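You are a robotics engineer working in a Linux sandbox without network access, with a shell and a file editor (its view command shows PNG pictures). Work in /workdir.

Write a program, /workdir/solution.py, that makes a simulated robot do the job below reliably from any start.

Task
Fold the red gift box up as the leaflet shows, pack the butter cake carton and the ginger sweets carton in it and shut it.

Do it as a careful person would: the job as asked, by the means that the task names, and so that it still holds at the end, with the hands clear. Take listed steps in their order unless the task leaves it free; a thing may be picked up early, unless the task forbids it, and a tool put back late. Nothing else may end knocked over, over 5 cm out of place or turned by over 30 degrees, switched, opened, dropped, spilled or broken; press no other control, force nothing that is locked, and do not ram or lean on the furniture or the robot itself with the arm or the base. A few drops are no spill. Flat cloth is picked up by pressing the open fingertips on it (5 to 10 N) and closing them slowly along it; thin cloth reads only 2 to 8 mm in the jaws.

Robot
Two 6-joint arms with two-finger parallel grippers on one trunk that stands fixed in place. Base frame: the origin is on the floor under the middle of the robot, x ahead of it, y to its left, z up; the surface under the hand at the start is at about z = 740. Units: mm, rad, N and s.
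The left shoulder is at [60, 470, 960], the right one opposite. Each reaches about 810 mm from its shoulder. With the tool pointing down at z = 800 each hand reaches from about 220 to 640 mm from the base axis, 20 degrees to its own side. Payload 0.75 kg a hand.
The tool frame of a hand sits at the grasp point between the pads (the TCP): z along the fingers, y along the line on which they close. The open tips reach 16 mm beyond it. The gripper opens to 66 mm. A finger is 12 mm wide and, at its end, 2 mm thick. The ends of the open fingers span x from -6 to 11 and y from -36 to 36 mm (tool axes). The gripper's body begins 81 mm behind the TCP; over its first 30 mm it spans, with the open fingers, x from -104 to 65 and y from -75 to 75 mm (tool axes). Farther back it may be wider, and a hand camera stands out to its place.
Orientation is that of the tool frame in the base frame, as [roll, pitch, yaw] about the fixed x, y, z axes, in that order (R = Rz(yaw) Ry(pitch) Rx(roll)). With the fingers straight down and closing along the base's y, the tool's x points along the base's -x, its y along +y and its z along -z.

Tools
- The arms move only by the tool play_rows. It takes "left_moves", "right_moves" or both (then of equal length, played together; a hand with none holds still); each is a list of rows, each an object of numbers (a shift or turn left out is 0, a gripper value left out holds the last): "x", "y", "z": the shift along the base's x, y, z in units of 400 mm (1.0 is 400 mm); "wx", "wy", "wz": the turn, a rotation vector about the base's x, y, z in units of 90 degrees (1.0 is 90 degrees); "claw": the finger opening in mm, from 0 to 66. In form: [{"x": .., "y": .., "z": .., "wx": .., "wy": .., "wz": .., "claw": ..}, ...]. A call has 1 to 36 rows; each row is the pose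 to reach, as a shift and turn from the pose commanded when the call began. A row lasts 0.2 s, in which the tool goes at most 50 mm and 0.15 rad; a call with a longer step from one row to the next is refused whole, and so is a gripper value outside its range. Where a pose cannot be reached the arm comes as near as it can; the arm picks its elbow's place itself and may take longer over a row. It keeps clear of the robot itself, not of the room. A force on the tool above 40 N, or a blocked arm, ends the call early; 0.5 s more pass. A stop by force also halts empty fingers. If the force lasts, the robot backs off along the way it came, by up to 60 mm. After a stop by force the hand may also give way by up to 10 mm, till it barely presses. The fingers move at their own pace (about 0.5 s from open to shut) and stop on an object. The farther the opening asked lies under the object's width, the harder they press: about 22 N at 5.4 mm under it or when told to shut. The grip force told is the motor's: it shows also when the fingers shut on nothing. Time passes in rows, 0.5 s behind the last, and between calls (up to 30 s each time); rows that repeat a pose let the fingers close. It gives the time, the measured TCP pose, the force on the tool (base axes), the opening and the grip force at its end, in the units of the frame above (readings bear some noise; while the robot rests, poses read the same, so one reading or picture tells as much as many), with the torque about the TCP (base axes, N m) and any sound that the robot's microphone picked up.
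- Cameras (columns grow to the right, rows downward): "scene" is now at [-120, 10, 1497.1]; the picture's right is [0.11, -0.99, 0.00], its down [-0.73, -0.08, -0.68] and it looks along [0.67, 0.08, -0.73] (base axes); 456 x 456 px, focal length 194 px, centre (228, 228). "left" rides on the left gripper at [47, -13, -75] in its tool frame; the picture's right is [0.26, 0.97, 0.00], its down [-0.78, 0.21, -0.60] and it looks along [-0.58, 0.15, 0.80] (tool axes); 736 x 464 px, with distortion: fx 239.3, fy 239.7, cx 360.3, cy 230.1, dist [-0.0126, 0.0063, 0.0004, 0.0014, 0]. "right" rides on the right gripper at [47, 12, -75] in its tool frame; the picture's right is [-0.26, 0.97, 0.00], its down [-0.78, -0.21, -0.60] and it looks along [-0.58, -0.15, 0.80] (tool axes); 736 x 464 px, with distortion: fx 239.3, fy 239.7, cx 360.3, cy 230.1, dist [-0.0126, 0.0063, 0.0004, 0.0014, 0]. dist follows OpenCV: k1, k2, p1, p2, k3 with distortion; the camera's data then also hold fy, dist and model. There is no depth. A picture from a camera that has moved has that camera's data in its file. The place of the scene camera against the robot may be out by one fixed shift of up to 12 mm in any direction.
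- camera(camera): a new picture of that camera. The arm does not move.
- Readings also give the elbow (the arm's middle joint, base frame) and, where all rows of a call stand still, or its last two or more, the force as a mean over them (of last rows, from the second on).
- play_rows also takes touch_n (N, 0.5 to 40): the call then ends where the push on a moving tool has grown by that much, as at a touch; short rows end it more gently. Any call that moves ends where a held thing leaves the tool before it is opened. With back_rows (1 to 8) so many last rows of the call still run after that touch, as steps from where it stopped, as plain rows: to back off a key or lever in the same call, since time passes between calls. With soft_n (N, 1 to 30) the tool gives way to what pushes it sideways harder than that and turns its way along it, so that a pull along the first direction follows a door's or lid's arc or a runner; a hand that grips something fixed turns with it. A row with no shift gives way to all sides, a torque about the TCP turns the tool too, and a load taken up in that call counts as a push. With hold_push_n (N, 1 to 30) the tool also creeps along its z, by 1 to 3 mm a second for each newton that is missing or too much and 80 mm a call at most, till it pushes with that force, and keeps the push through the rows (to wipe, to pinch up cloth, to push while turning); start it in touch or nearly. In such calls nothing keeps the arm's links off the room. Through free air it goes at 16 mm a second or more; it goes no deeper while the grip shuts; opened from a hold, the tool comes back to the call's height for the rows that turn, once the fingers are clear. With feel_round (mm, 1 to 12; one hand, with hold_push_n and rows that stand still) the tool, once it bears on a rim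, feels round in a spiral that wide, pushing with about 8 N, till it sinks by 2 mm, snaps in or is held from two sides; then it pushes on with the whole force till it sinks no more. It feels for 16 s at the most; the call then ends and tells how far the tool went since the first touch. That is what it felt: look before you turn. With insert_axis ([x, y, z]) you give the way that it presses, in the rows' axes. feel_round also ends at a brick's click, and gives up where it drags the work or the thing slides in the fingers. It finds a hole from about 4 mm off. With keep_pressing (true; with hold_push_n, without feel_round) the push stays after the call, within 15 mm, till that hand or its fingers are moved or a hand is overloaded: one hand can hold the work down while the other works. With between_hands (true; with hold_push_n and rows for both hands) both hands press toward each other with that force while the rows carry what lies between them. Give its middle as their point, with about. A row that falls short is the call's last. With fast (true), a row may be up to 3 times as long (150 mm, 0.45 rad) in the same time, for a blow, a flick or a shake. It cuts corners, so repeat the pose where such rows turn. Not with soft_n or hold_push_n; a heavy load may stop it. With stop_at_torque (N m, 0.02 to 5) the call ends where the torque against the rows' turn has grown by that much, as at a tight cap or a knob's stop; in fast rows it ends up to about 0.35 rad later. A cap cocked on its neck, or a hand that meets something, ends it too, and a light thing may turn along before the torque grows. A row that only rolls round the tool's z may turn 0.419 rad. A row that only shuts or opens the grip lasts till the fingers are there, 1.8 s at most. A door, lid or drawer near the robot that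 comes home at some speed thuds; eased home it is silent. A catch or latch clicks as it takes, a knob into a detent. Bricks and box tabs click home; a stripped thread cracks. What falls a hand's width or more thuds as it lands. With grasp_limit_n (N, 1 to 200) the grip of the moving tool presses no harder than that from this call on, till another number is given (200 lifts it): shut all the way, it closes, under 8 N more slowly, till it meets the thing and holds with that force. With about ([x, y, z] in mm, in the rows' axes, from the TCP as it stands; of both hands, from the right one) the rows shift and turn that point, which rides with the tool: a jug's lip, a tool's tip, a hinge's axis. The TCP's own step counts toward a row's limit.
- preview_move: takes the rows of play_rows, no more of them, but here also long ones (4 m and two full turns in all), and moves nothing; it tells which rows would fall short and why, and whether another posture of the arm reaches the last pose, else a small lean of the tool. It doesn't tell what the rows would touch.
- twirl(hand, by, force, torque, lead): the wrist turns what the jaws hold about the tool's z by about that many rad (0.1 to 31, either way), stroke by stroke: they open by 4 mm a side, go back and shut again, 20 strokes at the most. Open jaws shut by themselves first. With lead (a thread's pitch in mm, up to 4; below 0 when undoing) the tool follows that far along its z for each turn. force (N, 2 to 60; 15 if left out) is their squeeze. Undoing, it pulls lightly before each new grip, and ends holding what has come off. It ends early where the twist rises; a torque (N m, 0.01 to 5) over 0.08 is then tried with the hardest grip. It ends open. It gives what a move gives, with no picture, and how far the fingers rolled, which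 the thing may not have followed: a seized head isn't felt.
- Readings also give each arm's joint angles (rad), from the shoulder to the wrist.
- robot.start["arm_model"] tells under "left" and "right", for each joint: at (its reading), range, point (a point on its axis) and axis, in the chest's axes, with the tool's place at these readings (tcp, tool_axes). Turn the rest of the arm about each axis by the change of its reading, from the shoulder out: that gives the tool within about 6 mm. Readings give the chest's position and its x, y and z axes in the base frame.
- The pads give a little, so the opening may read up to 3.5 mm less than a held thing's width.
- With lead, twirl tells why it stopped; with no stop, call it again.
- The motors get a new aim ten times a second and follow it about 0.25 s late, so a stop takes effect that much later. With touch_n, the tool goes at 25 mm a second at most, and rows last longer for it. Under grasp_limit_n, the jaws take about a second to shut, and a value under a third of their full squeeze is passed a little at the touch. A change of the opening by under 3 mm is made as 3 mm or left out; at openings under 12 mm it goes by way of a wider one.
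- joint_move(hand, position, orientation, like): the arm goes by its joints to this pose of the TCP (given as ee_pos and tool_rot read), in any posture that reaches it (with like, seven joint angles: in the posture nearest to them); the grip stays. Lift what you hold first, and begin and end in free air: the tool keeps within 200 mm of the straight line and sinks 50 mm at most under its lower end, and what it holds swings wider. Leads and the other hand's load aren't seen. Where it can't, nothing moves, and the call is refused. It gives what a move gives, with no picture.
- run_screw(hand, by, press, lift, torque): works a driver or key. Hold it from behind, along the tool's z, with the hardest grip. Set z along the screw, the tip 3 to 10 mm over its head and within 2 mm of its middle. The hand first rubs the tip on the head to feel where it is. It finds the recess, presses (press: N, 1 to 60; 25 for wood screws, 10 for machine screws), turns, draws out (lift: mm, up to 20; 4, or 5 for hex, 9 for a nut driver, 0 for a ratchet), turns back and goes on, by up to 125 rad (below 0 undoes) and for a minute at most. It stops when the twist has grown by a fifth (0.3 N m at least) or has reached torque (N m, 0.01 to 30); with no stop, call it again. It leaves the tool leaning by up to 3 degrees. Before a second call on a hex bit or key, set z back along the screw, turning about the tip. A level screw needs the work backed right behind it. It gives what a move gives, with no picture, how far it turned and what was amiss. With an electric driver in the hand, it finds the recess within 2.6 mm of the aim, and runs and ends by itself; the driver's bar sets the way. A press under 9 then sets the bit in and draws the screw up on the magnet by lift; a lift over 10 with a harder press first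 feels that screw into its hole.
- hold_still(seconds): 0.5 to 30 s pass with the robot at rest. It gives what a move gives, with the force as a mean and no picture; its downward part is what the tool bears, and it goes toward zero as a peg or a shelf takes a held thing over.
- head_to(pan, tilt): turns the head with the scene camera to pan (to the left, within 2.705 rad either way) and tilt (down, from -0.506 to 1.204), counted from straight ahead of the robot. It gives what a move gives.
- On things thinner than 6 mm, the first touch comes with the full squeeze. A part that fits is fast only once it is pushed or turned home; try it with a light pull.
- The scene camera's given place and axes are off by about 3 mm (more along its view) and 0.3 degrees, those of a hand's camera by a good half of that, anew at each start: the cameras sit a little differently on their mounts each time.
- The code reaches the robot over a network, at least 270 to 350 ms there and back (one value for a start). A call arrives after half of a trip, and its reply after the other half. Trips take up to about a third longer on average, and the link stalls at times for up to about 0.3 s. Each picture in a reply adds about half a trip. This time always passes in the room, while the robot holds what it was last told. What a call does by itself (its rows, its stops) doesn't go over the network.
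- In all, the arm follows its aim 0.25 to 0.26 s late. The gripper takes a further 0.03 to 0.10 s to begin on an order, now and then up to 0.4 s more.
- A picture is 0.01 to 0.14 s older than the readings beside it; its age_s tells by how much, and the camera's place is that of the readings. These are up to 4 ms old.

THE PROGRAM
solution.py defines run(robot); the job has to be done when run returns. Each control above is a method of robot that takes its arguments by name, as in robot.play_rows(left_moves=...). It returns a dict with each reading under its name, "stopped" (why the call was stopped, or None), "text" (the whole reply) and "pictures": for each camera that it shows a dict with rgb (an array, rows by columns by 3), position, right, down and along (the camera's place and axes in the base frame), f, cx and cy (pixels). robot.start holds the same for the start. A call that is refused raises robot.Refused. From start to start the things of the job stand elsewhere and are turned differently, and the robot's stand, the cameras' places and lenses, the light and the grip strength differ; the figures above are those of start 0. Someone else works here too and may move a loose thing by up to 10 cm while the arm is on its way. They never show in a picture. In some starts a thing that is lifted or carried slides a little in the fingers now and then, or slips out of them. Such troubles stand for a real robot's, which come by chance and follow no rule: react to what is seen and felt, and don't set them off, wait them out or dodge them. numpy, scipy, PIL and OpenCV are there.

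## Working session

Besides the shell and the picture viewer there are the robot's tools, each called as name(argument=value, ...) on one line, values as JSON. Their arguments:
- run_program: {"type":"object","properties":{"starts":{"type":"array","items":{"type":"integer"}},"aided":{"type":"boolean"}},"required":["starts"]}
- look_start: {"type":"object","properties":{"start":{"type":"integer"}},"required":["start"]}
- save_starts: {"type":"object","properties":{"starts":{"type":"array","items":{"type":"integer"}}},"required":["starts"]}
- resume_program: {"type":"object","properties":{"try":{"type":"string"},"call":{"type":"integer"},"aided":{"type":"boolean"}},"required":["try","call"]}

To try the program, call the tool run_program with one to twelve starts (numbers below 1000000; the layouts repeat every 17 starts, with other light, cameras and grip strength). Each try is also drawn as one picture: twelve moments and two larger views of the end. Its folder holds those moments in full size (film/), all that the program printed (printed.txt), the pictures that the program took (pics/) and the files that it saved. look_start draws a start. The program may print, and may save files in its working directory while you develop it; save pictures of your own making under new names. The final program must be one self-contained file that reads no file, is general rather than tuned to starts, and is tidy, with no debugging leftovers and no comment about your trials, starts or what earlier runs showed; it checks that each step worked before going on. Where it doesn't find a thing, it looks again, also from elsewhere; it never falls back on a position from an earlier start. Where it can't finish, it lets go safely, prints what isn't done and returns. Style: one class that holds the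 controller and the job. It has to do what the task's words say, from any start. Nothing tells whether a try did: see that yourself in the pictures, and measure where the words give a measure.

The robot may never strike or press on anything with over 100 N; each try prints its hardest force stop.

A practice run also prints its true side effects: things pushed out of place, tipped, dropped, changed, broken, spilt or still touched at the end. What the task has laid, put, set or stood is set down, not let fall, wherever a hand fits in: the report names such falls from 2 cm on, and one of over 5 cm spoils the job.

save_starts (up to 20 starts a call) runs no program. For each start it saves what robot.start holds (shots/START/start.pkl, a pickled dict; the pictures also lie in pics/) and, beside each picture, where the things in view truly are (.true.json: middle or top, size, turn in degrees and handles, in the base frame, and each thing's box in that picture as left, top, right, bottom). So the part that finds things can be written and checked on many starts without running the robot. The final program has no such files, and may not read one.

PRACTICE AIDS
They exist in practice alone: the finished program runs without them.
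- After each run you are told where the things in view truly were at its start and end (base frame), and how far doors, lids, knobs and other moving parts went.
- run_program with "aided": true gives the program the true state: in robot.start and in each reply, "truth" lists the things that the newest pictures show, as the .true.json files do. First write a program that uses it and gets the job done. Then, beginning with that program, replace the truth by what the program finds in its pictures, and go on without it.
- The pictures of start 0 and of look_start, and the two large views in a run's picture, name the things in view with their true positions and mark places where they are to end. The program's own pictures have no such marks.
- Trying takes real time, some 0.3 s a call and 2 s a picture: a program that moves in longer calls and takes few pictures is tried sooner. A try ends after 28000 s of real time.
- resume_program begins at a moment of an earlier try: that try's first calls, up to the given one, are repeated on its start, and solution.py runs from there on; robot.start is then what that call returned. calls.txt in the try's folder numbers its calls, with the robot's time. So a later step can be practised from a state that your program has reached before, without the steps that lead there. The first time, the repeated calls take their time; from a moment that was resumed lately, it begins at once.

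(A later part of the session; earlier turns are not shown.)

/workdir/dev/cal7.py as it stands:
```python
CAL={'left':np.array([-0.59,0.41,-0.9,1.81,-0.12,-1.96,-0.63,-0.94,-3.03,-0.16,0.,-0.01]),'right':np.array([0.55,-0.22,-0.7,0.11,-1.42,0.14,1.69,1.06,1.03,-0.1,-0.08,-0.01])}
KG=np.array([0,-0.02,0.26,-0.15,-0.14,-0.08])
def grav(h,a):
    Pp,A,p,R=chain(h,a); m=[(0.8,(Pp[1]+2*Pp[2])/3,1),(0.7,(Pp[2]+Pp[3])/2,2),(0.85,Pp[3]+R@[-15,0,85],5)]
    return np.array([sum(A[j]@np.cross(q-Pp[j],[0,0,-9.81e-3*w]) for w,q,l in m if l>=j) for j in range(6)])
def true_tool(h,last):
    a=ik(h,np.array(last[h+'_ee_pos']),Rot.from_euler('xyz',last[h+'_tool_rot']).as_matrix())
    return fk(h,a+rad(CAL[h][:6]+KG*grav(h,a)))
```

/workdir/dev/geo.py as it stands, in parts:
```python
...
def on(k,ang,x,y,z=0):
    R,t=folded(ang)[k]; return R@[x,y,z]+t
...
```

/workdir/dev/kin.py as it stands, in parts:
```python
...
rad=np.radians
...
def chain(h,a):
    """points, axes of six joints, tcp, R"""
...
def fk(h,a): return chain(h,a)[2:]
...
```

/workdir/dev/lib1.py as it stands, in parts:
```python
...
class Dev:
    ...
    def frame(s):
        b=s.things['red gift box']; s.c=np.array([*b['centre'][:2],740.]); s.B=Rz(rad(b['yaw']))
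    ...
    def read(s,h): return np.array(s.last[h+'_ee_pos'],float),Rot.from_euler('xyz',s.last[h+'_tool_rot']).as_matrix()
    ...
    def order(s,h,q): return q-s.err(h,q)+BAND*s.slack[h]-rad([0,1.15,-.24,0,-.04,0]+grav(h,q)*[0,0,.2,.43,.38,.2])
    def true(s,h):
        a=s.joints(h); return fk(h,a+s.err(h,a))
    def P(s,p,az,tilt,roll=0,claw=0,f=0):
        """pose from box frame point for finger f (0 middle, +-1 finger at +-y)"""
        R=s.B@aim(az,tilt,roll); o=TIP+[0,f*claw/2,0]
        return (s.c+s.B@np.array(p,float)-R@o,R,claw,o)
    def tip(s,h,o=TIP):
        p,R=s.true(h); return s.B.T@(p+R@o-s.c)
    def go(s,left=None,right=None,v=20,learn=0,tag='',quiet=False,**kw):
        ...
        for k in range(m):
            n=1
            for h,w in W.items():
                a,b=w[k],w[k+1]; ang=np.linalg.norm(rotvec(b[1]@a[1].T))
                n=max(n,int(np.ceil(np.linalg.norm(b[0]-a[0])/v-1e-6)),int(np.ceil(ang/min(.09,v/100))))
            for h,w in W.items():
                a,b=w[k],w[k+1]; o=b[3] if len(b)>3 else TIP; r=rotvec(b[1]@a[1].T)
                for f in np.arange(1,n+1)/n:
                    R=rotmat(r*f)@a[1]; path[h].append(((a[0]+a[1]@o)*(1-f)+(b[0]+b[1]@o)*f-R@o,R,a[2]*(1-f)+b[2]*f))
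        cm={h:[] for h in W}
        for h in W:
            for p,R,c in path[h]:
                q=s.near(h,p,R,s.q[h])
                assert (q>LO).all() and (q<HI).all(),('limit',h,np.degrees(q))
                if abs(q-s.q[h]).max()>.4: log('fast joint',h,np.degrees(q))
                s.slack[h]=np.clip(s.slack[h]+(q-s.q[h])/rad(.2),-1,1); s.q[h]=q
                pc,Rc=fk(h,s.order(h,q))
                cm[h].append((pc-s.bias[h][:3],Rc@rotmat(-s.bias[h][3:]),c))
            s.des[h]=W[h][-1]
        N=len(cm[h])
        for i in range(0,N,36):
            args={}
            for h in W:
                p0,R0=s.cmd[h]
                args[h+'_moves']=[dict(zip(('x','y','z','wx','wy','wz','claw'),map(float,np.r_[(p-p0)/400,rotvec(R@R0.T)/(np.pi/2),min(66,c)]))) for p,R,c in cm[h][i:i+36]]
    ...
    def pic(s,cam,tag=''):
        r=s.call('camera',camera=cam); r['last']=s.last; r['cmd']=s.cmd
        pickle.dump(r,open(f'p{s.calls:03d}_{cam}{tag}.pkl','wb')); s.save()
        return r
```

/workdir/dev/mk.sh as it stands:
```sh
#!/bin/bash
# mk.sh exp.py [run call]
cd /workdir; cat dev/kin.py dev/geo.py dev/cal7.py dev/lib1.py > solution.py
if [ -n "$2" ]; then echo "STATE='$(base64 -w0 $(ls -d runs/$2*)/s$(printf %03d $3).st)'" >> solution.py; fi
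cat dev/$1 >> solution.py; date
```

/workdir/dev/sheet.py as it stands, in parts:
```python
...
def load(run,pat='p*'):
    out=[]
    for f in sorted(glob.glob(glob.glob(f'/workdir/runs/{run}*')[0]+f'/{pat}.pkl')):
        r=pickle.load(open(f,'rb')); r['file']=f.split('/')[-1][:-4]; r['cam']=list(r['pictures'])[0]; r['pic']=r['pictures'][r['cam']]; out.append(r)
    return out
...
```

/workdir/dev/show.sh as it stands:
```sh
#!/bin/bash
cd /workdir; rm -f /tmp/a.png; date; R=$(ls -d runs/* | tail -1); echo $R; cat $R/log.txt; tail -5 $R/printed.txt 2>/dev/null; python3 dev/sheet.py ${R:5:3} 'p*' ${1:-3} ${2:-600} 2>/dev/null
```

View /tmp/a.png

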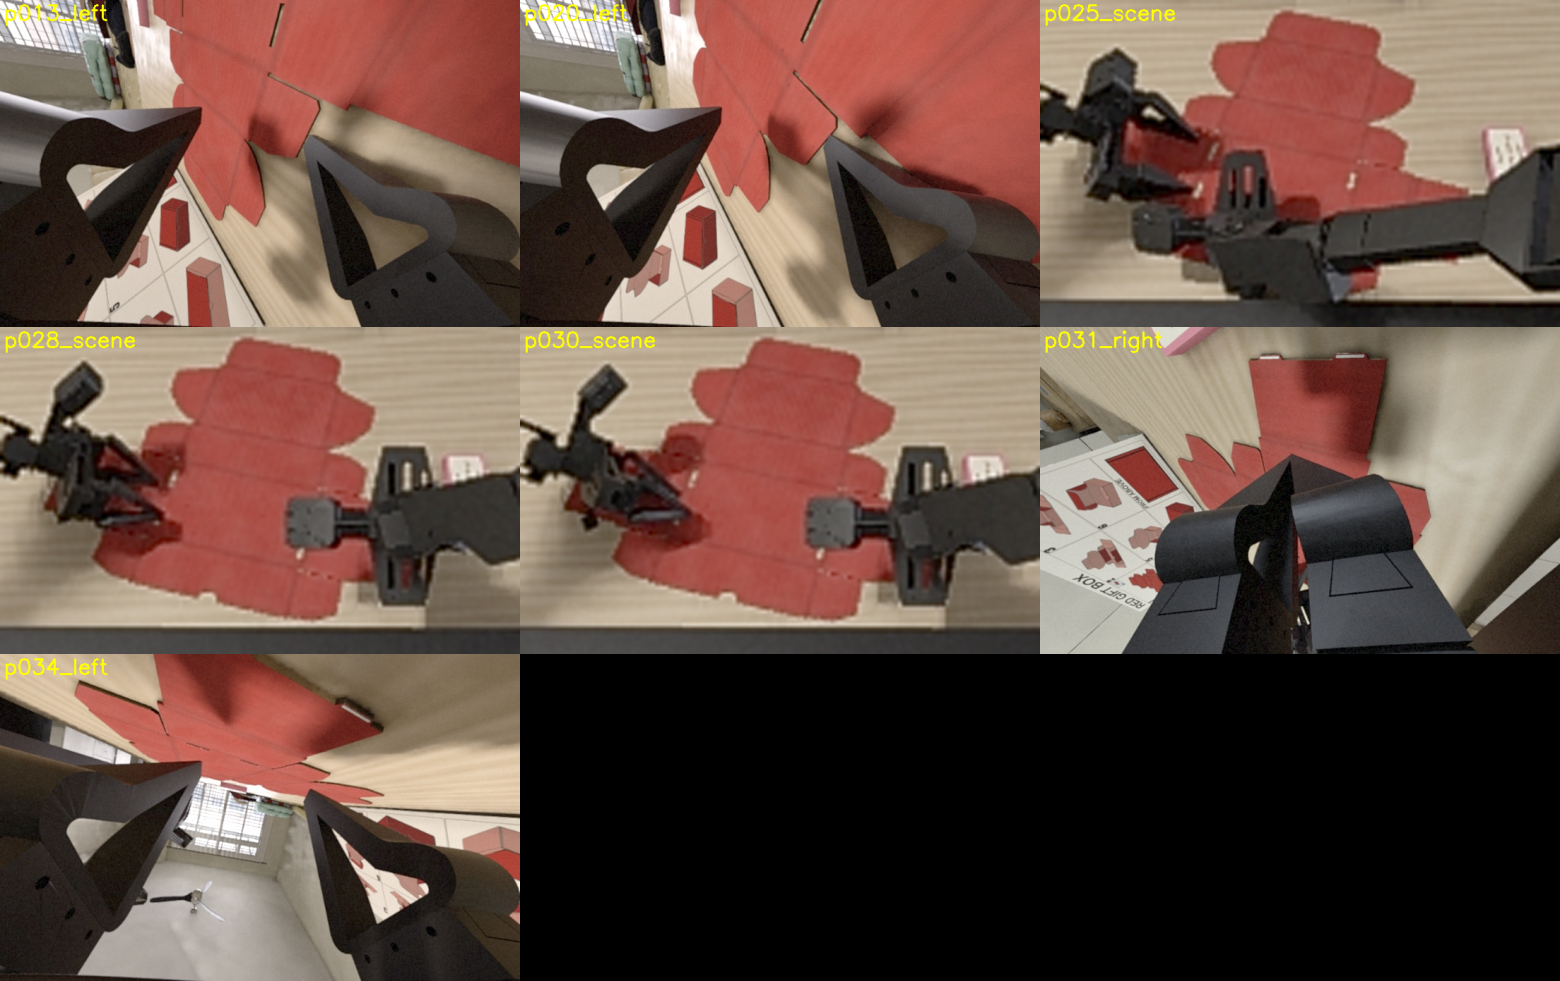

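```bash
cd /workdir && cat > dev/ops.py <<'E'
def cs(a): return np.cos(rad(a)),np.sin(rad(a))
def hold(d,h,x,y,az,tilt=35,roll=0,z0=30,lag=7):
    z=3.5+tilt/20-lag
    d.go(**{h:d.P([x,y,z0],az,tilt,roll)},quiet=True); d.go(**{h:d.P([x,y,z+2],az,tilt,roll)},v=8,quiet=True)
    z=d.tip(h)[2]-lag; d.go(**{h:d.P([x,y,z],az,tilt,roll)},v=8,tag='hold')
def up(d,h,dz=40,**k):
    g=d.des[h]; d.go(**{h:(g[0]+[0,0,dz],*g[1:])},v=15,**k)
E
sed -i 's#dev/lib1.py >#dev/lib1.py dev/ops.py >#' dev/mk.sh
cat > dev/e9.py <<'E'
def run(robot):
    d=Dev(robot); P=d.P; d.frame()
    S=lambda p,t=52,roll=-90,az=0,c=66:P(p,az,t,roll,c,1)
    d.go(left=S([-160,82,40]),right=P([50,82,40],130,20,-60))
    hold(d,'right',50,82,130,20,-60)
    d.frame()
    d.go(left=S([-150,82,10]),v=15,quiet=True); d.pic('left')
    d.go(left=S([-150,82,-1]),v=4)
    d.go(left=S([-133,82,0]),v=4,tag='push')
    for A in((10,20),(30,40)): d.go(left=[S([-90-(43-a/8)*cs(a)[0],82,2+(46-a/8)*cs(a)[1]]) for a in A],v=5,tag='lift')
    d.go(left=S([-155,82,35]),v=10,tag='off')
    d.go(left=[S([-155,82,10]),S([-150,82,1])],v=10)
    d.go(left=S([-100,98,1],55),v=6,tag='under')
    d.pic('left')
    up(d,'right'); hold(d,'right',0,-25,90,45,-90); d.frame()
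    def W(a,x,roll=None): return S(on('B',{'B':a},x,101,-2),55+min(a,100)/18,-90+min(a,100) if roll is None else roll)
    d.go(left=[W(10,-98),W(20,-95),W(30,-88)],v=5,tag=30)
    d.go(left=[W(45,-80),W(60,-75)],v=6,tag=60)
    d.go(left=[W(75,-72),W(90,-70)],v=6,tag=90)
    d.go(left=[W(105,-70),W(125,-70,0)],v=6,tag=125)
    d.pic('scene')
    d.go(right=[P([0,-25,20],90,45,-90),P([30,-50,40],90,45,-90),P([190,-50,60],90,30,-90)],tag='holder off')
    d.go(left=[W(135,-70,-10),W(150,-70,-25)],v=5,tag=150)
    d.pic('scene')
    d.go(left=[W(160,-70,-32),W(170,-70,-40)],v=5,tag=170)
    d.pic('scene')
    d.go(left=[W(150,-70,-25),W(125,-70,0),W(100,-70,0),W(60,-70,0)],v=9,tag='back')
    d.go(left=W(60,-160,0),v=15,tag='out')
    d.pic('left')
E
dev/mk.sh e9.py 013 7 && python3 dev/fake.py
```

```text
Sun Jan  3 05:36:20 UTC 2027
ok
```

resume_program(try="013_start7", call=7, aided=true)

```text
start 7: the program ran to its end; ended at 69 s after 31 calls; force stops 0; side effects: none; picture: runs/014_start7/film.png
truly, at the start (base frame, mm): red gift box middle [339.0, 1.0, 741.0], turned -92.0 degrees; butter cake carton middle [371.0, 411.0, 750.0], turned -48.0 degrees; red gift box inside top [343.0, 1.0, 743.0], turned -92.0 degrees; ginger sweets carton middle [403.0, -257.0, 749.0], turned -180.0 degrees; red gift box right outer wall middle [334.0, -124.0, 741.0], turned to -0.0 degrees (shut 90.0, open 0.0); red gift box right wall top middle [333.0, -158.0, 741.0], turned to 0.0 degrees (shut 90.0, open 0.0); red gift box right back ear middle [421.0, -117.0, 741.0], turned to 0.0 degrees (shut 90.0, open 0.0); red gift box right front ear middle [248.0, -110.0, 741.0], turned to -0.0 degrees (shut 90.0, open 0.0); red gift box right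 inner wall middle [331.0, -193.0, 741.0], turned to 0.0 degrees (shut 90.0, open 0.0); red gift box back wall middle [427.0, -2.0, 741.0], turned to -0.0 degrees (shut 90.0, open 0.0); red gift box front wall middle [251.0, 5.0, 741.0], turned to 0.0 degrees (shut 90.0, open 0.0); red gift box left outer wall middle [344.0, 126.0, 741.0], turned to -0.0 degrees (shut 90.0, open 0.0); red gift box left wall top middle [345.0, 161.0, 741.0], turned to 0.0 degrees (shut 90.0, open 0.0); red gift box left inner wall middle [346.0, 195.0, 741.0], turned to 0.0 degrees (shut 90.0, open 0.0); red gift box left front ear middle [257.0, 120.0, 741.0], turned to -0.0 degrees (shut 90.0, open 0.0); red gift box right lid wing middle [510.0, -111.0, 741.0], turned to 0.0 degrees (shut 90.0, open 0.0)
truly, at the end (base frame, mm): red gift box middle [356.0, -11.0, 742.0], turned -110.0 degrees; butter cake carton middle [371.0, 411.0, 750.0], turned -48.0 degrees; red gift box inside top [360.0, -12.0, 743.0], turned -110.0 degrees; ginger sweets carton middle [403.0, -257.0, 749.0], turned -180.0 degrees; red gift box left inner wall middle [422.0, 172.0, 742.0], turned to -0.0 degrees (shut 90.0, open 0.0); red gift box left wall top middle [410.0, 140.0, 742.0], turned to 0.0 degrees (shut 90.0, open 0.0); red gift box right wall top middle [302.0, -161.0, 742.0], turned to 0.1 degrees (shut 90.0, open 0.0); red gift box right inner wall middle [290.0, -193.0, 742.0], turned to -0.0 degrees (shut 90.0, open 0.0); red gift box right outer wall middle [314.0, -128.0, 742.0], turned to -0.0 degrees (shut 90.0, open 0.0); red gift box left outer wall middle [398.0, 107.0, 742.0], turned to 0.0 degrees (shut 90.0, open 0.0); red gift box left back ear middle [477.0, 68.0, 742.0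], turned to 0.0 degrees (shut 90.0, open 0.0); red gift box right front ear middle [236.0, -89.0, 742.0], turned to 0.0 degrees (shut 90.0, open 0.0); red gift box right back ear middle [399.0, -148.0, 742.0], turned to 0.1 degrees (shut 90.0, open 0.0); red gift box left front ear middle [314.0, 127.0, 742.0], turned to 0.0 degrees (shut 90.0, open 0.0); red gift box left lid wing middle [556.0, 29.0, 742.0], turned to 0.0 degrees (shut 90.0, open 0.0); red gift box right lid wing middle [485.0, -169.0, 742.0], turned to 0.0 degrees (shut 90.0, open 0.0)
truly, parts that move: red gift box right outer wall turns from 90 (shut) to 0 (open) degrees: -0 at the start, -0 to -0 on the way, -0 at the end; red gift box right wall top turns from 90 (shut) to 0 (open) degrees: 0 at the start, 0 to 0.2 on the way, 0.1 at the end; red gift box right back ear turns from 90 (shut) to 0 (open) degrees: 0 at the start, 0 to 0.1 on the way, 0.1 at the end; red gift box right front ear turns from 90 (shut) to 0 (open) degrees: -0 at the start, -0 to -0 on the way, 0 at the end; red gift box right inner wall turns from 90 (shut) to 0 (open) degrees: 0 at the start, 0 to 0 on the way, -0 at the end; red gift box back wall turns from 90 (shut) to 0 (open) degrees: -0 at the start, -0 to -0 on the way, 0 at the end; red gift box front wall turns from 90 (shut) to 0 (open) degrees: 0 at the start, 0 to 0 on the way, 0 at the end; red gift box left outer wall turns from 90 (shut) to 0 (open) degrees: -0 at the start, -0 to -0 on the way, 0 at the end
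```

```bash
cd /workdir && dev/show.sh 3 480
```

```text
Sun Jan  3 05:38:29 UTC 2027
runs/014_start7
8  L [-160.4   82.1   39.9] e [-0.4  0.1 -0.1] F [-1 -9  4] R [50.1 81.6 37.4] e [ 0.1 -0.4 -2.6] F [ 15 -11   3] | [0 0 2] -91 t0 
11 hold R [46.5 84.8  7.8] e [-3.5  2.8  7.2] F [ 8 -5  6] | [-2  1  2] -90 t0 
14  L [-149.1   81.3    1.6] e [ 0.9 -0.7  2.6] F [ -7 -16  14] | [0 0 2] -90 t0 
15 push L [-139.6   87.8    2.1] e [-6.6  5.8  2.1] F [-10  -9   9] | [2 0 2] -90 t0 
16 lift L [-128.7   82.1   13.2] e [-0.6  0.1 -3.7] F [ 1  3 -7] | [5 0 2] -90 t0 lbe=1
17 lift L [-119.5   80.1   25.3] e [-0.4 -1.9 -3.1] F [-2 -1 -6] | [5 0 2] -90 t0 lbe=1
18 off L [-155.4   80.9   31.8] e [-0.4 -1.1 -3.2] F [ 4  9 -8] | [5 0 2] -90 t0 lbe=1
19  L [-149.9   81.2    1.9] e [ 0.1 -0.8  0.9] F [ -5 -10   8] | [5 0 2] -90 t0 lbe=1
20 under L [-102.2  100.7    2. ] e [-2.2  2.7  1. ] F [-8 -9  8] | [33  3  1] -95 t0 lbe=1
22  R [52.1 79.6 35.4] e [-1.4 -0.6 -5.2] F [-3  4 -6] | [36  2  2] -95 t0 
25 hold R [ -2.2 -23.3   5.9] e [-2.2  1.7  6.7] F [15 -4 11] | [35  3  1] -96 t0 
26 30 L [-87.9  94.1  16.4] e [ 0.1 -2.  -5.6] F [ 4 12 -7] | [ 13 -17   1] -110 t0 
27 60 L [-75.3  79.   33.7] e [-0.3 -1.5 -5.3] F [ 4 12 -8] | [ 13 -17   1] -110 t0 
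28 90 L [-69.4  56.5  42. ] e [ 0.6 -2.  -4. ] F [ 3  9 -8] | [ 13 -17   1] -110 t0 
29 125 L [-70.   30.4  35.8] e [-0.  -2.2 -3.3] F [ 3  9 -8] | [ 13 -17   1] -110 t0 
31 holder off R [189.5 -49.9  60.7] e [-0.5  0.1  0.7] F [-10   3  -6] | [ 18 -16   2] -110 t0 
32 150 L [-70.5  16.2  22.4] e [-0.5 -2.7 -3.1] F [ 4  8 -6] | [ 18 -16   2] -110 t0 
34 170 L [-69.7  13.1  10.6] e [ 0.3  0.1 -0.6] F [-4 -7  5] | [ 18 -16   2] -110 t0 
36 back L [-70.8  79.5  38. ] e [-0.8 -1.  -1.1] F [-4 -9  6] | [ 18 -16   2] -110 t0 
37 out L [-159.8   78.1   35.7] e [ 0.2 -2.4 -3.3] F [ 4 10 -8] | [ 18 -16   2] -110 t0 
```

View /tmp/a.png

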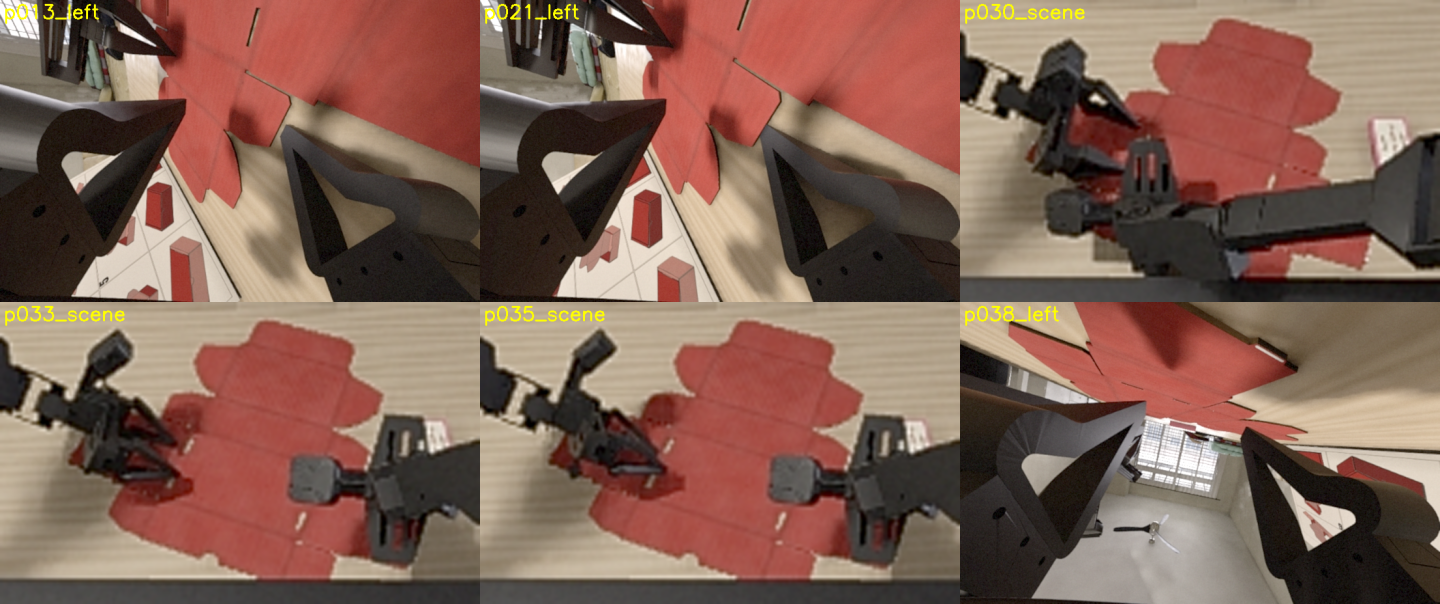

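```bash
cd /workdir && cat > /tmp/l3.py <<'E'
import sys,glob,pickle; sys.path.insert(0,'dev')
from kin import *
exec(open('dev/cal7.py').read())
np.set_printoptions(suppress=True,linewidth=200,precision=2)
for f in sorted(glob.glob('runs/*/lag.dat')):
  D=pickle.load(open(f,'rb'))
  for h in('left','right'):
    E=np.array([d[h][1]-d[h][0] for d in D]); G=np.array([grav(h,d[h][1]) for d in D]); T=[]
    for d in D:
        P,A,p,R=chain(h,d[h][1]); T.append(np.cross(A,p-P)@d[h][3]/1000+A@d[h][4])
    T=np.array(T); o=[]; S=np.array([d[h][2] for d in D])
    for j in range(6):
        A=np.c_[E[:,j],-S[:,j],np.ones(len(D)),G[:,j]-G[:,j].mean()]; c=np.linalg.lstsq(A,T[:,j],rcond=1e-8)[0]; o.append('%5.1f %.2f %5.2f (%.2f)'%(*c[:3],np.std(T[:,j]-A@c)))
    print(f[5:16],h[0],' | '.join(o))
print(np.c_[np.degrees(E[:14]),T[:14]])
E
python3 /tmp/l3.py; cat dev/e5.py | head -30
```

```text
012_start13 l  12.2 0.08 -0.07 (0.82) |  12.3 0.02  0.28 (0.78) | 156.0 1.88 -0.82 (0.70) |  27.7 -0.26  0.01 (0.44) |  -6.8 -0.50 -0.02 (1.61) |  -0.7 0.01  0.02 (0.06)
012_start13 r  43.6 -0.12 -0.05 (0.82) |  10.5 -0.14  0.30 (0.90) | 190.5 1.63 -0.89 (0.92) |  23.6 -0.21 -0.04 (0.44) |  91.5 -0.76  0.03 (1.73) |   3.6 -0.01 -0.01 (0.03)
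012_start4/ l 155.3 -0.46 -0.06 (0.69) |  19.3 -0.18  0.24 (0.76) |  59.8 2.17 -0.37 (0.84) | -28.5 -0.04  0.11 (0.39) | -53.3 -0.21 -0.05 (1.46) |  -0.4 0.01  0.01 (0.05)
012_start4/ r -34.6 0.11  0.08 (0.70) |  27.5 -0.18  0.01 (0.80) |  -9.5 2.84  0.14 (0.72) | -59.3 0.07 -0.15 (0.34) |  64.4 -0.70  0.15 (1.49) |   1.2 -0.00 -0.01 (0.04)
012_start7/ l -10.6 0.04  0.08 (0.85) |  20.3 -0.10  0.02 (0.65) | 219.1 0.90 -1.25 (1.01) |  -5.9 -0.10  0.09 (0.37) |  18.3 -0.40 -0.11 (1.62) |  -0.8 0.01  0.01 (0.04)
012_start7/ r 230.5 -0.88  0.02 (0.78) |  17.7 -0.27  0.11 (0.87) | 222.5 1.09 -1.21 (0.82) | -40.1 0.01 -0.15 (0.44) |  -1.4 -0.46  0.01 (1.70) |   0.8 -0.01 -0.01 (0.05)
[[ 0.1  -0.    0.92 -0.08  0.62  0.05  0.89  0.75  3.87 -0.26  2.43 -0.04]
 [ 0.2   2.13 -0.02 -0.38 -0.26  0.21 -0.37  0.53 -3.47  0.36 -2.38 -0.03]
 [-0.04  2.19  0.5   0.15 -0.35 -0.02 -0.47  1.66 -0.15 -0.12 -0.94  0.04]
 [ 0.19  1.93 -0.13 -0.17 -0.51  0.39 -0.59 -0.01 -3.81  0.6  -2.52 -0.01]
 [-0.23  0.12  1.    0.4   0.01 -0.4   0.52  0.44  3.74 -0.45  2.37  0.02]
 [-0.27  0.64 -0.12 -0.18  0.17 -0.45 -0.86 -1.64 -2.92  0.24 -0.94 -0.04]
 [ 0.27 -0.09  1.06 -0.28 -0.64 -0.13  1.59  0.46  3.45 -0.65  1.75 -0.05]
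 [-0.28  2.21 -0.31 -0.19  0.3  -0.05 -1.83  0.76 -3.2   0.25 -2.27 -0.03]
 [-0.29  2.22  0.22  0.06  0.4  -0.25 -0.89  1.98 -0.1  -0.31 -1.01  0.02]
 [ 0.06  1.62 -0.38 -0.79  0.26  0.04 -1.17  0.59 -2.64  0.68 -1.38 -0.06]
 [-0.35  0.55 -0.17 -0.08  0.33 -0.36 -1.22 -0.72 -1.85  0.38 -0.45 -0.08]
 [-0.27  0.93  0.66  0.11  0.39 -0.13  0.74  1.14  2.61 -0.72  0.82  0.03]
 [-0.19  0.17  0.95  0.05 -0.45  0.19  1.13  0.91  3.73 -0.78  1.72  0.04]
 [ 0.21  0.21  0.92 -0.23 -0.47 -0.41  1.12  0.54  3.84 -1.06  1.96 -0.05]]
def run(robot):
    d=Dev(robot); P=d.P
    d.settle(left=P([-160,185,50],0,50,-90,66,1),right=P([40,170,40],150,30))
    log(d.des['left'][1][2])
    d.pic('left')
    d.go(right=P([40,170,-12],150,30),v=8)
    d.settle(left=P([-148,185,10],0,50,-90,66,1),v=8)
    for z in (4,0,-4): d.go(left=P([-148,185,z],0,50,-90,66,1),v=3)
    for x in (-140,-135,-130,-125,-120): d.go(left=P([x,185,-4],0,50,-90,66,1),v=3)
    d.pic('left');d.pic('right')
    for a in (15,30,0,45,0,60,10,75,20):
        d.go(left=P([-82-38*np.cos(rad(a)),185,38*np.sin(rad(a))+1],0,50,-90,66,1),v=5,tag=a)
    d.pic('left');d.pic('right')
    d.go(left=P([-150,185,30],0,50,-90,66,1))
    d.go(left=P([-150,185,25],0,50,0,0))
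    d.go(left=P([-120,185,15],0,50,0,0))
    for a in (90,105,120,135):
        arc=[P([-82-35*np.cos(rad(b)),185,35*np.sin(rad(b))+1],0,50) for b in np.linspace(30,a,7)]
        d.go(left=arc,v=6,tag=a); d.go(left=arc[::-1],v=10,tag='back')
    d.wait(20)
    d.pic('left');d.pic('right')
```

```bash
cd /workdir && cat > /tmp/l3.py <<'E'
import sys,glob,pickle; sys.path.insert(0,'dev')
from kin import *
exec(open('dev/cal7.py').read())
np.set_printoptions(suppress=True,linewidth=200,precision=2)
for f in sorted(glob.glob('runs/*/lag.dat'))[1:]:
  D=pickle.load(open(f,'rb'))
  for h in('left','right'):
   for w in (1,.1,.03,.001):
    out=[]
    for mode in (0,1):
      X=[];Y=[]
      for d in D:
        P,A,p,R=chain(h,d[h][1]); JT=np.c_[np.cross(A,p-P)/1000,A*w]; M=np.linalg.pinv(JT,rcond=.004)[:3] if w in(1,.001) else (np.linalg.inv(JT.T@JT+np.eye(6)*1e-3)@JT.T)[:3]
        e=d[h][1]-d[h][0]-rad([0,1.15,.31,0,0,0]) if mode==0 else -d[h][2]
        X.append(M*e); Y.append(d[h][3])
      X=np.vstack(X);Y=np.hstack(Y); c=np.linalg.lstsq(X,Y,rcond=None)[0]; out+=[c,np.std(Y-X@c).round(2)]
    print(f[5:16],h[0],w,*out,Y.std().round(1))
E
python3 /tmp/l3.py
```

```text
012_start4/ l 1 [ 43.7   94.74 122.52 -16.42  11.42  15.39] 2.28 [ 0.2   1.25  1.4  -0.17  0.17  0.03] 2.25 5.3
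012_start4/ l 0.1 [ 37.11  95.05 150.64 -14.    36.4   24.93] 2.32 [ 0.17  1.27  1.69 -0.16  0.3   0.07] 2.23 5.3
012_start4/ l 0.03 [ 59.32  83.52 257.44 116.87 130.45 112.29] 2.52 [0.17 1.11 2.62 0.26 0.45 0.26] 2.43 5.3
012_start4/ l 0.001 [      81.24       66.62      320.67      250.81       91.88 -9410488.78] 2.82 [     0.09      0.89      3.        0.36      0.06 -15937.07] 2.77 5.3
012_start4/ r 1 [ 22.44 103.56 131.4  -11.37   5.35  39.66] 1.76 [ 0.16  1.34  1.46 -0.2   0.14  0.02] 1.92 5.4
012_start4/ r 0.1 [ 16.03 104.63 160.49   5.62  20.21  57.18] 1.82 [ 0.13  1.38  1.76 -0.18  0.29  0.04] 1.88 5.4
012_start4/ r 0.03 [  5.43  89.84 274.54 144.62 131.4  180.67] 2.12 [0.18 1.25 2.77 0.41 0.56 0.16] 2.1 5.4
012_start4/ r 0.001 [        2.02        73.41       357.58       319.37       134.4  -11731723.1 ] 2.51 [    0.15     1.       3.26     0.76     0.19 -2708.38] 2.52 5.4
012_start7/ l 1 [ 27.76 107.98 153.98 -47.98  10.37   8.9 ] 1.71 [ 0.15  1.58  1.36 -0.27  0.11 -0.03] 2.46 5.7
012_start7/ l 0.1 [ 12.84 108.   188.79 -39.91  31.15   8.91] 1.78 [ 0.08  1.61  1.65 -0.35  0.29 -0.  ] 2.47 5.7
012_start7/ l 0.03 [ 21.12  89.07 326.35 174.24 135.08 102.79] 2.04 [0.03 1.48 2.6  0.06 0.68 0.21] 2.74 5.7
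012_start7/ l 0.001 [      -31.58        69.77       420.69       365.31       121.02 -13462307.88] 2.4 [    -0.01      1.21      3.03      0.26      0.27 -12100.77] 3.13 5.7
012_start7/ r 1 [ 51.28 100.09 161.91 -45.62  19.04  21.48] 1.58 [ 0.21  1.43  1.6  -0.18  0.29  0.02] 2.31 6.0
012_start7/ r 0.1 [ 43.82 100.52 196.87 -27.19  42.05  34.87] 1.59 [ 0.19  1.46  1.94 -0.09  0.49  0.07] 2.3 6.0
012_start7/ r 0.03 [ 65.95  84.12 328.25 139.59 114.98 119.17] 1.89 [0.27 1.26 3.11 0.61 0.72 0.37] 2.58 6.0
012_start7/ r 0.001 [    95.15     63.1     403.96    233.7      75.39 553903.1 ] 2.46 [     0.2       0.96      3.65      0.88      0.21 -17640.  ] 3.04 6.0
```

```bash
cd /workdir && python3 - <<'E'
s=open('dev/lib1.py').read()
s=s.replace("def P(s,p,az,tilt,roll=0,claw=0,f=0):","def P(s,p,az,tilt,roll=0,claw=0,f=0,F=(0,0,0)):").replace("-R@o,R,claw,o)","-R@o,R,claw,o,s.B@np.array(F,float))")
s=s.replace("a[2]*(1-f)+b[2]*f))","a[2]*(1-f)+b[2]*f,(a[4] if len(a)>4 else 0)*(1-f)+(b[4] if len(b)>4 else np.zeros(3))*f))")
s=s.replace("for p,R,c in path[h]:","for p,R,c,F in path[h]:").replace("fk(h,s.order(h,q))","fk(h,s.order(h,q)+s.give(h,q,F))")
s=s.replace("    def true(s,h):","""    def give(s,h,q,F):
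        Pp,A,p,R=chain(h,q); return np.cross(A,p+R@TIP-Pp)@F/1000/[50,100,150,50,40,15]
    def true(s,h):""")
open('dev/lib1.py','w').write(s)
E
cat > dev/ops.py <<'E'
def cs(a): return np.cos(rad(a)),np.sin(rad(a))
def hold(d,h,x,y,az,tilt=35,roll=0,z0=30,N=12):
    z=3.5+tilt/20
    d.go(**{h:d.P([x,y,z0],az,tilt,roll)},quiet=True); d.go(**{h:d.P([x,y,z+2],az,tilt,roll)},v=8,quiet=True)
    d.go(**{h:[d.P([x,y,z],az,tilt,roll,F=(0,0,-N*k/4)) for k in(1,2,3,4)]},v=8,tag='hold')
def up(d,h,dz=40,**k):
    g=d.des[h]; d.go(**{h:[(*g[:4],g[4]/2),(*g[:4],g[4]*0),(g[0]+[0,0,dz],*g[1:4],g[4]*0)]},v=15,**k)
E
cat > dev/e9.py <<'E'
def run(robot):
    d=Dev(robot); P=d.P; d.frame()
    S=lambda p,t=52,roll=-90,az=0,c=66,F=(0,0,0):P(p,az,t,roll,c,1,F)
    d.go(left=S([-160,82,40]),right=P([50,82,40],130,20,-60))
    hold(d,'right',50,82,130,20,-60,N=6)
    for N in(10,14): d.go(right=P([50,82,4.5],130,20,-60,F=(0,0,-N)))
    d.frame()
    d.go(left=S([-150,82,10]),v=15,quiet=True); d.pic('left')
    d.go(left=S([-150,82,0]),v=4)
    d.go(left=S([-141,82,0]),v=4,tag='touch')
    for N in(2,4): d.go(left=S([-141,82,0],F=(N,0,0)),v=4,tag='push')
    d.pic('left')
    for a in(3,6,9,12,16,20,30,40):
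        c,s=cs(a); d.go(left=S([-90-49*c,82,49*s],F=(4*c,0,-4*s+min(1,a/20))),v=5,tag='lift')
        if a in(6,12,40): d.pic('left')
    d.go(left=S([-155,82,35]),v=10,tag='off')
E
dev/mk.sh e9.py 013 7 && python3 dev/fake.py
```

```text
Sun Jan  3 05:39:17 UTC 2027
ok
```

resume_program(try="013_start7", call=7, aided=true)

```text
start 7: the program ran to its end; ended at 36 s after 20 calls; force stops 1, the hardest at 46 N; side effects: none; picture: runs/015_start7/film.png
truly, at the start (base frame, mm): red gift box middle [339.0, 1.0, 741.0], turned -92.0 degrees; butter cake carton middle [371.0, 411.0, 750.0], turned -48.0 degrees; red gift box inside top [343.0, 1.0, 743.0], turned -92.0 degrees; ginger sweets carton middle [403.0, -257.0, 749.0], turned -180.0 degrees; red gift box right outer wall middle [334.0, -124.0, 741.0], turned to -0.0 degrees (shut 90.0, open 0.0); red gift box right wall top middle [333.0, -158.0, 741.0], turned to 0.0 degrees (shut 90.0, open 0.0); red gift box right back ear middle [421.0, -117.0, 741.0], turned to 0.0 degrees (shut 90.0, open 0.0); red gift box right front ear middle [248.0, -110.0, 741.0], turned to -0.0 degrees (shut 90.0, open 0.0); red gift box right inner wall middle [331.0, -193.0, 741.0], turned to 0.0 degrees (shut 90.0, open 0.0); red gift box back wall middle [427.0, -2.0, 741.0], turned to -0.0 degrees (shut 90.0, open 0.0); red gift box front wall middle [251.0, 5.0, 741.0], turned to 0.0 degrees (shut 90.0, open 0.0); red gift box left outer wall middle [344.0, 126.0, 741.0], turned to -0.0 degrees (shut 90.0, open 0.0); red gift box left wall top middle [345.0, 161.0, 741.0], turned to 0.0 degrees (shut 90.0, open 0.0); red gift box left inner wall middle [346.0, 195.0, 741.0], turned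 to 0.0 degrees (shut 90.0, open 0.0); red gift box left front ear middle [257.0, 120.0, 741.0], turned to -0.0 degrees (shut 90.0, open 0.0); red gift box right lid wing middle [510.0, -111.0, 741.0], turned to 0.0 degrees (shut 90.0, open 0.0)
truly, at the end (base frame, mm): red gift box middle [370.0, 37.0, 742.0], turned -90.0 degrees; butter cake carton middle [371.0, 411.0, 750.0], turned -48.0 degrees; red gift box inside top [374.0, 37.0, 743.0], turned -90.0 degrees; ginger sweets carton middle [403.0, -257.0, 749.0], turned -180.0 degrees; red gift box left back ear middle [457.0, 152.0, 742.0], turned to 0.3 degrees (shut 90.0, open 0.0); red gift box back wall middle [458.0, 37.0, 742.0], turned to 0.0 degrees (shut 90.0, open 0.0); red gift box right back ear middle [456.0, -78.0, 742.0], turned to 0.1 degrees (shut 90.0, open 0.0); red gift box left outer wall middle [370.0, 162.0, 742.0], turned to 0.1 degrees (shut 90.0, open 0.0); red gift box left wall top middle [371.0, 197.0, 742.0], turned to 0.1 degrees (shut 90.0, open 0.0); red gift box left lid wing middle [545.0, 142.0, 742.0], turned to 0.1 degrees (shut 90.0, open 0.0); red gift box lid middle [544.0, 37.0, 742.0], turned to -0.0 degrees (shut 90.0, open 0.0); red gift box right lid wing middle [544.0, -69.0, 742.0], turned to 0.1 degrees (shut 90.0, open 0.0); red gift box right outer wall middle [369.0, -88.0, 742.0], turned to -0.0 degrees (shut 90.0, open 0.0); red gift box left inner wall middle [371.0, 231.0, 742.0], turned to 0.0 degrees (shut 90.0, open 0.0); red gift box right wall top middle [369.0, -123.0, 742.0], turned to 0.2 degrees (shut 90.0, open 0.0); red gift box right inner wall middle [369.0, -157.0, 742.0], turned to -0.0 degrees (shut 90.0, open 0.0)
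truly, parts that move: red gift box right outer wall turns from 90 (shut) to 0 (open) degrees: -0 at the start, -0 to -0 on the way, -0 at the end; red gift box right wall top turns from 90 (shut) to 0 (open) degrees: 0 at the start, 0 to 0.2 on the way, 0.2 at the end; red gift box right back ear turns from 90 (shut) to 0 (open) degrees: 0 at the start, 0 to 0.1 on the way, 0.1 at the end; red gift box right front ear turns from 90 (shut) to 0 (open) degrees: -0 at the start, -0 to -0 on the way, 0 at the end; red gift box right inner wall turns from 90 (shut) to 0 (open) degrees: 0 at the start, 0 to 0 on the way, -0 at the end; red gift box back wall turns from 90 (shut) to 0 (open) degrees: -0 at the start, -0 to -0 on the way, 0 at the end; red gift box front wall turns from 90 (shut) to 0 (open) degrees: 0 at the start, 0 to 0 on the way, 0 at the end; red gift box left outer wall turns from 90 (shut) to 0 (open) degrees: -0 at the start, -0 to 0.1 on the way, 0.1 at the end
```

```bash
cd /workdir && dev/show.sh 3 480
```

```text
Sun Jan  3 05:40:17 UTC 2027
runs/015_start7
8  L [-160.4   82.1   39.9] e [-0.4  0.1 -0.1] F [-1 -9  4] R [50.1 81.6 37.4] e [ 0.1 -0.4 -2.6] F [ 15 -11   3] | [0 0 2] -91 t0 
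11 hold R [48.2 84.3  7.4] e [-1.8  2.3  2.9] F [ 4 -2 21] | [0 0 2] -90 t0 
12  R [48.4 84.5  7.5] e [-1.6  2.5  3. ] F [-1  2 27] | [0 0 2] -90 t0 
13  R [48.6 84.6  7.6] e [-1.4  2.6  3.1] F [ 0  1 32] | [0 0 2] -90 t0 
16  L [-148.8   81.3    1.6] e [ 1.2 -0.7  1.6] F [ -7 -12  11] | [0 0 2] -90 t0 
17 touch L [-144.6   85.     1.8] e [-3.6  3.   1.8] F [-10 -12  12] | [0 0 2] -90 t0 
18 push L [-141.7   85.2    1.7] e [-0.7  3.2  1.7] F [-11  -3   9] | [0 0 2] -90 t0 
19 push L [-141.4   85.2    1.7] e [-0.4  3.2  1.7] F [-18  -5  11] | [0 0 2] -90 t0 
21 lift L [-141.4   85.3    2. ] e [-2.5  3.3 -0.6] F [-15   2  -2] | [0 0 2] -90 t0 
22 lift L [-141.5   84.4    1.9] e [-2.7  2.4 -3.2] F [-12   9  -8] | [0 0 2] -90 t0 
24 lift L [-141.1   84.3    3.4] e [-2.7  2.3 -4.2] F [-11  12  -9] | [0 0 2] -90 t0 lbe=2
25 lift L [-140.6   84.3    5.5] e [-2.7  2.3 -4.7] F [-9 11 -8] | [0 0 2] -90 t0 lbe=4
!! ['stopped in row 1 (right hand): the force on the tool passed its limit at 46 N (the readings are from after the stop); the commanded pose is now the measured one']
```

```bash
cd /workdir && sed -i 's/N=12):/N=6):/' dev/ops.py && cat > dev/e9.py <<'E'
def run(robot):
    d=Dev(robot); P=d.P; d.frame()
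    S=lambda p,t=52,roll=-90,az=0,c=66,F=(0,0,0):P(p,az,t,roll,c,1,F)
    d.go(left=S([-160,82,40]),right=P([50,70,40],130,20,-60))
    hold(d,'right',50,70,130,20,-60)
    d.frame()
    d.go(left=S([-150,80,10]),v=15,quiet=True); d.pic('left')
    d.go(left=[S([-150,80,0]),S([-141,80,0],F=(2,0,0)),S([-141,80,0],F=(4,0,0))],v=4,tag='push')
    A=lambda a:S([-90-49*cs(a)[0],80,49*cs(a)[1]],F=(4*cs(a)[0],0,-4*cs(a)[1]+min(1.5,a/10)))
    d.go(left=[A(a) for a in(5,10,15,20)],v=5,tag='lift')
    d.go(left=[A(a) for a in(25,30,35,40)],v=5,tag='lift')
    d.go(left=S([-155,82,35]),v=10,tag='off')
    if d.ang['lbe']<6: return
    d.go(left=[S([-155,82,10]),S([-150,82,1])],v=10)
    d.go(left=S([-100,98,1],55),v=6,tag='under')
    d.pic('left')
    up(d,'right'); hold(d,'right',0,-25,90,45,-90,N=8); d.frame()
    def W(a,x,roll=None): return S(on('B',{'B':a},x,101,-2),55+min(a,100)/18,-90+min(a,100) if roll is None else roll,F=np.array([0,-cs(a)[1],cs(a)[0]])*(1.5+a/70))
    d.go(left=[W(10,-98),W(20,-95),W(30,-88)],v=5,tag=30)
    d.go(left=[W(45,-80),W(60,-75)],v=6,tag=60)
    d.go(left=[W(75,-72),W(90,-70)],v=6,tag=90)
    d.go(left=[W(105,-70),W(125,-70,0)],v=6,tag=125)
    d.pic('scene')
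    up(d,'right',15); d.go(right=[P([30,-50,40],90,45,-90),P([190,-50,60],90,30,-90)],tag='holder off')
    d.go(left=[W(135,-70,-10),W(150,-70,-25)],v=5,tag=150)
    d.pic('scene')
    d.go(left=[W(160,-70,-32),W(170,-70,-40)],v=5,tag=170)
    d.pic('scene')
    d.go(left=[g[:4] for g in(W(150,-70,-25),W(125,-70,0),W(100,-70,0),W(60,-70,0))],v=9,tag='back')
    d.go(left=W(60,-160,0)[:4],v=15,tag='out')
    d.pic('left')
E
dev/mk.sh e9.py 013 7 && python3 dev/fake.py
```

```text
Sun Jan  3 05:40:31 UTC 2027
ok
```

resume_program(try="013_start7", call=7, aided=true)

```text
start 7: the program ran to its end; ended at 69 s after 31 calls; force stops 0; side effects: none; picture: runs/016_start7/film.png
truly, at the start (base frame, mm): red gift box middle [339.0, 1.0, 741.0], turned -92.0 degrees; butter cake carton middle [371.0, 411.0, 750.0], turned -48.0 degrees; red gift box inside top [343.0, 1.0, 743.0], turned -92.0 degrees; ginger sweets carton middle [403.0, -257.0, 749.0], turned -180.0 degrees; red gift box right outer wall middle [334.0, -124.0, 741.0], turned to -0.0 degrees (shut 90.0, open 0.0); red gift box right wall top middle [333.0, -158.0, 741.0], turned to 0.0 degrees (shut 90.0, open 0.0); red gift box right back ear middle [421.0, -117.0, 741.0], turned to 0.0 degrees (shut 90.0, open 0.0); red gift box right front ear middle [248.0, -110.0, 741.0], turned to -0.0 degrees (shut 90.0, open 0.0); red gift box right inner wall middle [331.0, -193.0, 741.0], turned to 0.0 degrees (shut 90.0, open 0.0); red gift box back wall middle [427.0, -2.0, 741.0], turned to -0.0 degrees (shut 90.0, open 0.0); red gift box front wall middle [251.0, 5.0, 741.0], turned to 0.0 degrees (shut 90.0, open 0.0); red gift box left outer wall middle [344.0,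 126.0, 741.0], turned to -0.0 degrees (shut 90.0, open 0.0); red gift box left wall top middle [345.0, 161.0, 741.0], turned to 0.0 degrees (shut 90.0, open 0.0); red gift box left inner wall middle [346.0, 195.0, 741.0], turned to 0.0 degrees (shut 90.0, open 0.0); red gift box left front ear middle [257.0, 120.0, 741.0], turned to -0.0 degrees (shut 90.0, open 0.0); red gift box right lid wing middle [510.0, -111.0, 741.0], turned to 0.0 degrees (shut 90.0, open 0.0)
truly, at the end (base frame, mm): red gift box middle [338.0, -117.0, 752.0], turned -90.0 degrees; butter cake carton middle [371.0, 411.0, 750.0], turned -48.0 degrees; red gift box inside top [342.0, -117.0, 753.0], turned -90.0 degrees; red gift box front wall middle [251.0, -117.0, 752.0], turned to 0.2 degrees (shut 90.0, open 0.0); red gift box right outer wall middle [338.0, -242.0, 760.0], turned to -0.0 degrees (shut 90.0, open 0.0); red gift box right front ear middle [251.0, -232.0, 760.0], turned to 0.2 degrees (shut 90.0, open 0.0); red gift box back wall middle [427.0, -117.0, 751.0], turned to -0.3 degrees (shut 90.0, open 0.0); red gift box right back ear middle [425.0, -232.0, 760.0], turned to 1.3 degrees (shut 90.0, open 0.0); red gift box left inner wall middle [339.0, 77.0, 742.0], turned to 0.8 degrees (shut 90.0, open 0.0); red gift box left front ear middle [252.0, -2.0, 744.0], turned to 1.2 degrees (shut 90.0, open 0.0); red gift box right inner wall middle [338.0, -311.0, 765.0], turned to -0.0 degrees (shut 90.0, open 0.0); red gift box left outer wall middle [339.0, 8.0, 744.0], turned to 1.8 degrees (shut 90.0, open 0.0); red gift box left back ear middle [425.0, -16.0, 767.0], turned to 66.7 degrees (shut 90.0, open 0.0); red gift box left wall top middle [339.0, 42.0, 742.0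], turned to 1.0 degrees (shut 90.0, open 0.0); red gift box lid middle [513.0, -118.0, 750.0], turned to -0.1 degrees (shut 90.0, open 0.0); red gift box right lid wing middle [513.0, -223.0, 758.0], turned to 0.0 degrees (shut 90.0, open 0.0)
truly, parts that move: red gift box right outer wall turns from 90 (shut) to 0 (open) degrees: -0 at the start, -0 to 0.2 on the way, -0 at the end; red gift box right wall top turns from 90 (shut) to 0 (open) degrees: 0 at the start, 0 to 0.2 on the way, 0.1 at the end; red gift box right back ear turns from 90 (shut) to 0 (open) degrees: 0 at the start, 0 to 1.3 on the way, 1.3 at the end; red gift box right front ear turns from 90 (shut) to 0 (open) degrees: -0 at the start, -0 to 0.2 on the way, 0.2 at the end; red gift box right inner wall turns from 90 (shut) to 0 (open) degrees: 0 at the start, 0 to 0 on the way, -0 at the end; red gift box back wall turns from 90 (shut) to 0 (open) degrees: -0 at the start, -0.3 to 11.1 on the way, -0.3 at the end; red gift box front wall turns from 90 (shut) to 0 (open) degrees: 0 at the start, 0 to 0.2 on the way, 0.2 at the end; red gift box left outer wall turns from 90 (shut) to 0 (open) degrees: -0 at the start, -0 to 1.8 on the way, 1.8 at the end
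```

```bash
cd /workdir && dev/show.sh 3 480
```

```text
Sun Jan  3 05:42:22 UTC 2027
runs/016_start7
8  L [-160.6   82.    39.3] e [-0.6 -0.  -0.7] F [-1 -9  4] R [51.3 70.1 37.8] e [ 1.3  0.1 -2.2] F [ 14 -10   3] | [0 0 2] -91 t0 
11 hold R [49.4 71.2  7.7] e [-0.6  1.2  3.2] F [12 -9 21] | [0 0 2] -91 t0 
14 push L [-142.6   81.9    1.7] e [-1.6  1.9  1.7] F [-18 -10   9] | [0 0 2] -91 t0 
15 lift L [-140.4   82.6   15.1] e [-4.3  2.6 -1.6] F [-14   4  -5] | [0 0 2] -91 t0 lbe=13
16 lift L [-131.4   82.7   34.2] e [-3.9  2.7  2.7] F [-15  -4   3] | [0 0 2] -91 t0 lbe=36
17 off L [-156.3   81.3   31.9] e [-1.3 -0.7 -3.1] F [ 5 10 -8] | [0 0 2] -91 t0 lbe=14
18  L [-150.4   82.     1.8] e [-0.4  0.   0.8] F [ -5 -11   9] | [0 0 2] -91 t0 lbe=14
19 under L [-101.8  100.1    1.6] e [-1.8  2.1  0.6] F [-7 -9  8] | [0 0 2] -91 t0 lbe=26
21  R [50.6 68.4 37.5] e [ 0.6 -1.6 -7. ] F [ 2 -1 -6] | [1 0 2] -91 t0 lbe=25
24 hold R [ -0.9 -25.3   5.6] e [-0.9 -0.3 -0.2] F [ 4 -3 24] | [0 1 1] -91 t0 lbe=26
25 30 L [-96.7  97.3  13.7] e [-8.7  1.2 -8.3] F [ -2  15 -13] | [0 0 2] -91 t0 B=11 lbe=53
26 60 L [-70.   73.3  37.6] e [ 5.  -7.2 -1.4] F [ 3 10 -7] | [0 0 1] -91 t0 lbe=122
27 90 L [-62.4  45.9  43.4] e [  7.6 -12.6  -2.6] F [ 4  7 -4] | [0 0 1] -91 t0 lbe=92
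28 125 L [-66.1  17.9  30. ] e [  3.9 -14.7  -9.1] F [  3   8 -10] | [0 0 1] -91 t0 lbe=67
30  R [  0.9 -28.6  12.2] e [ 0.8 -2.6 -8.6] F [-16   4  -8] | [ 2 -2  7] -91 t2 B=1 lbe=67
31 holder off R [188.5 -49.8  59.8] e [-1.5  0.2 -0.2] F [-10   4  -5] | [156 -30  12] -90 t4 lfe=1 lbe=67 rbe=1 lo=2 lt=1 li=1
32 150 L [-69.4   7.7  15.8] e [  0.6 -11.3  -9.7] F [ 2  4 -1] | [156 -30  12] -90 t4 lfe=1 lbe=67 rbe=1 lo=2 lt=1 li=1
34 170 L [-72.2   6.8   5.8] e [-2.2 -6.2 -5.4] F [-15 -15  21] | [156 -30  12] -90 t4 lfe=1 lbe=67 rbe=1 lo=2 lt=1 li=1
36 back L [-70.9  79.7  38.8] e [-0.9 -0.8 -0.3] F [-5 -8  5] | [156 -30  12] -90 t4 lfe=1 lbe=67 rbe=1 lo=2 lt=1 li=1 lw=1
37 out L [-159.6   78.2   37.7] e [ 0.4 -2.3 -1.4] F [ 3  9 -9] | [156 -30  12] -90 t4 lfe=1 lbe=67 rbe=1 lo=2 lt=1 li=1
```

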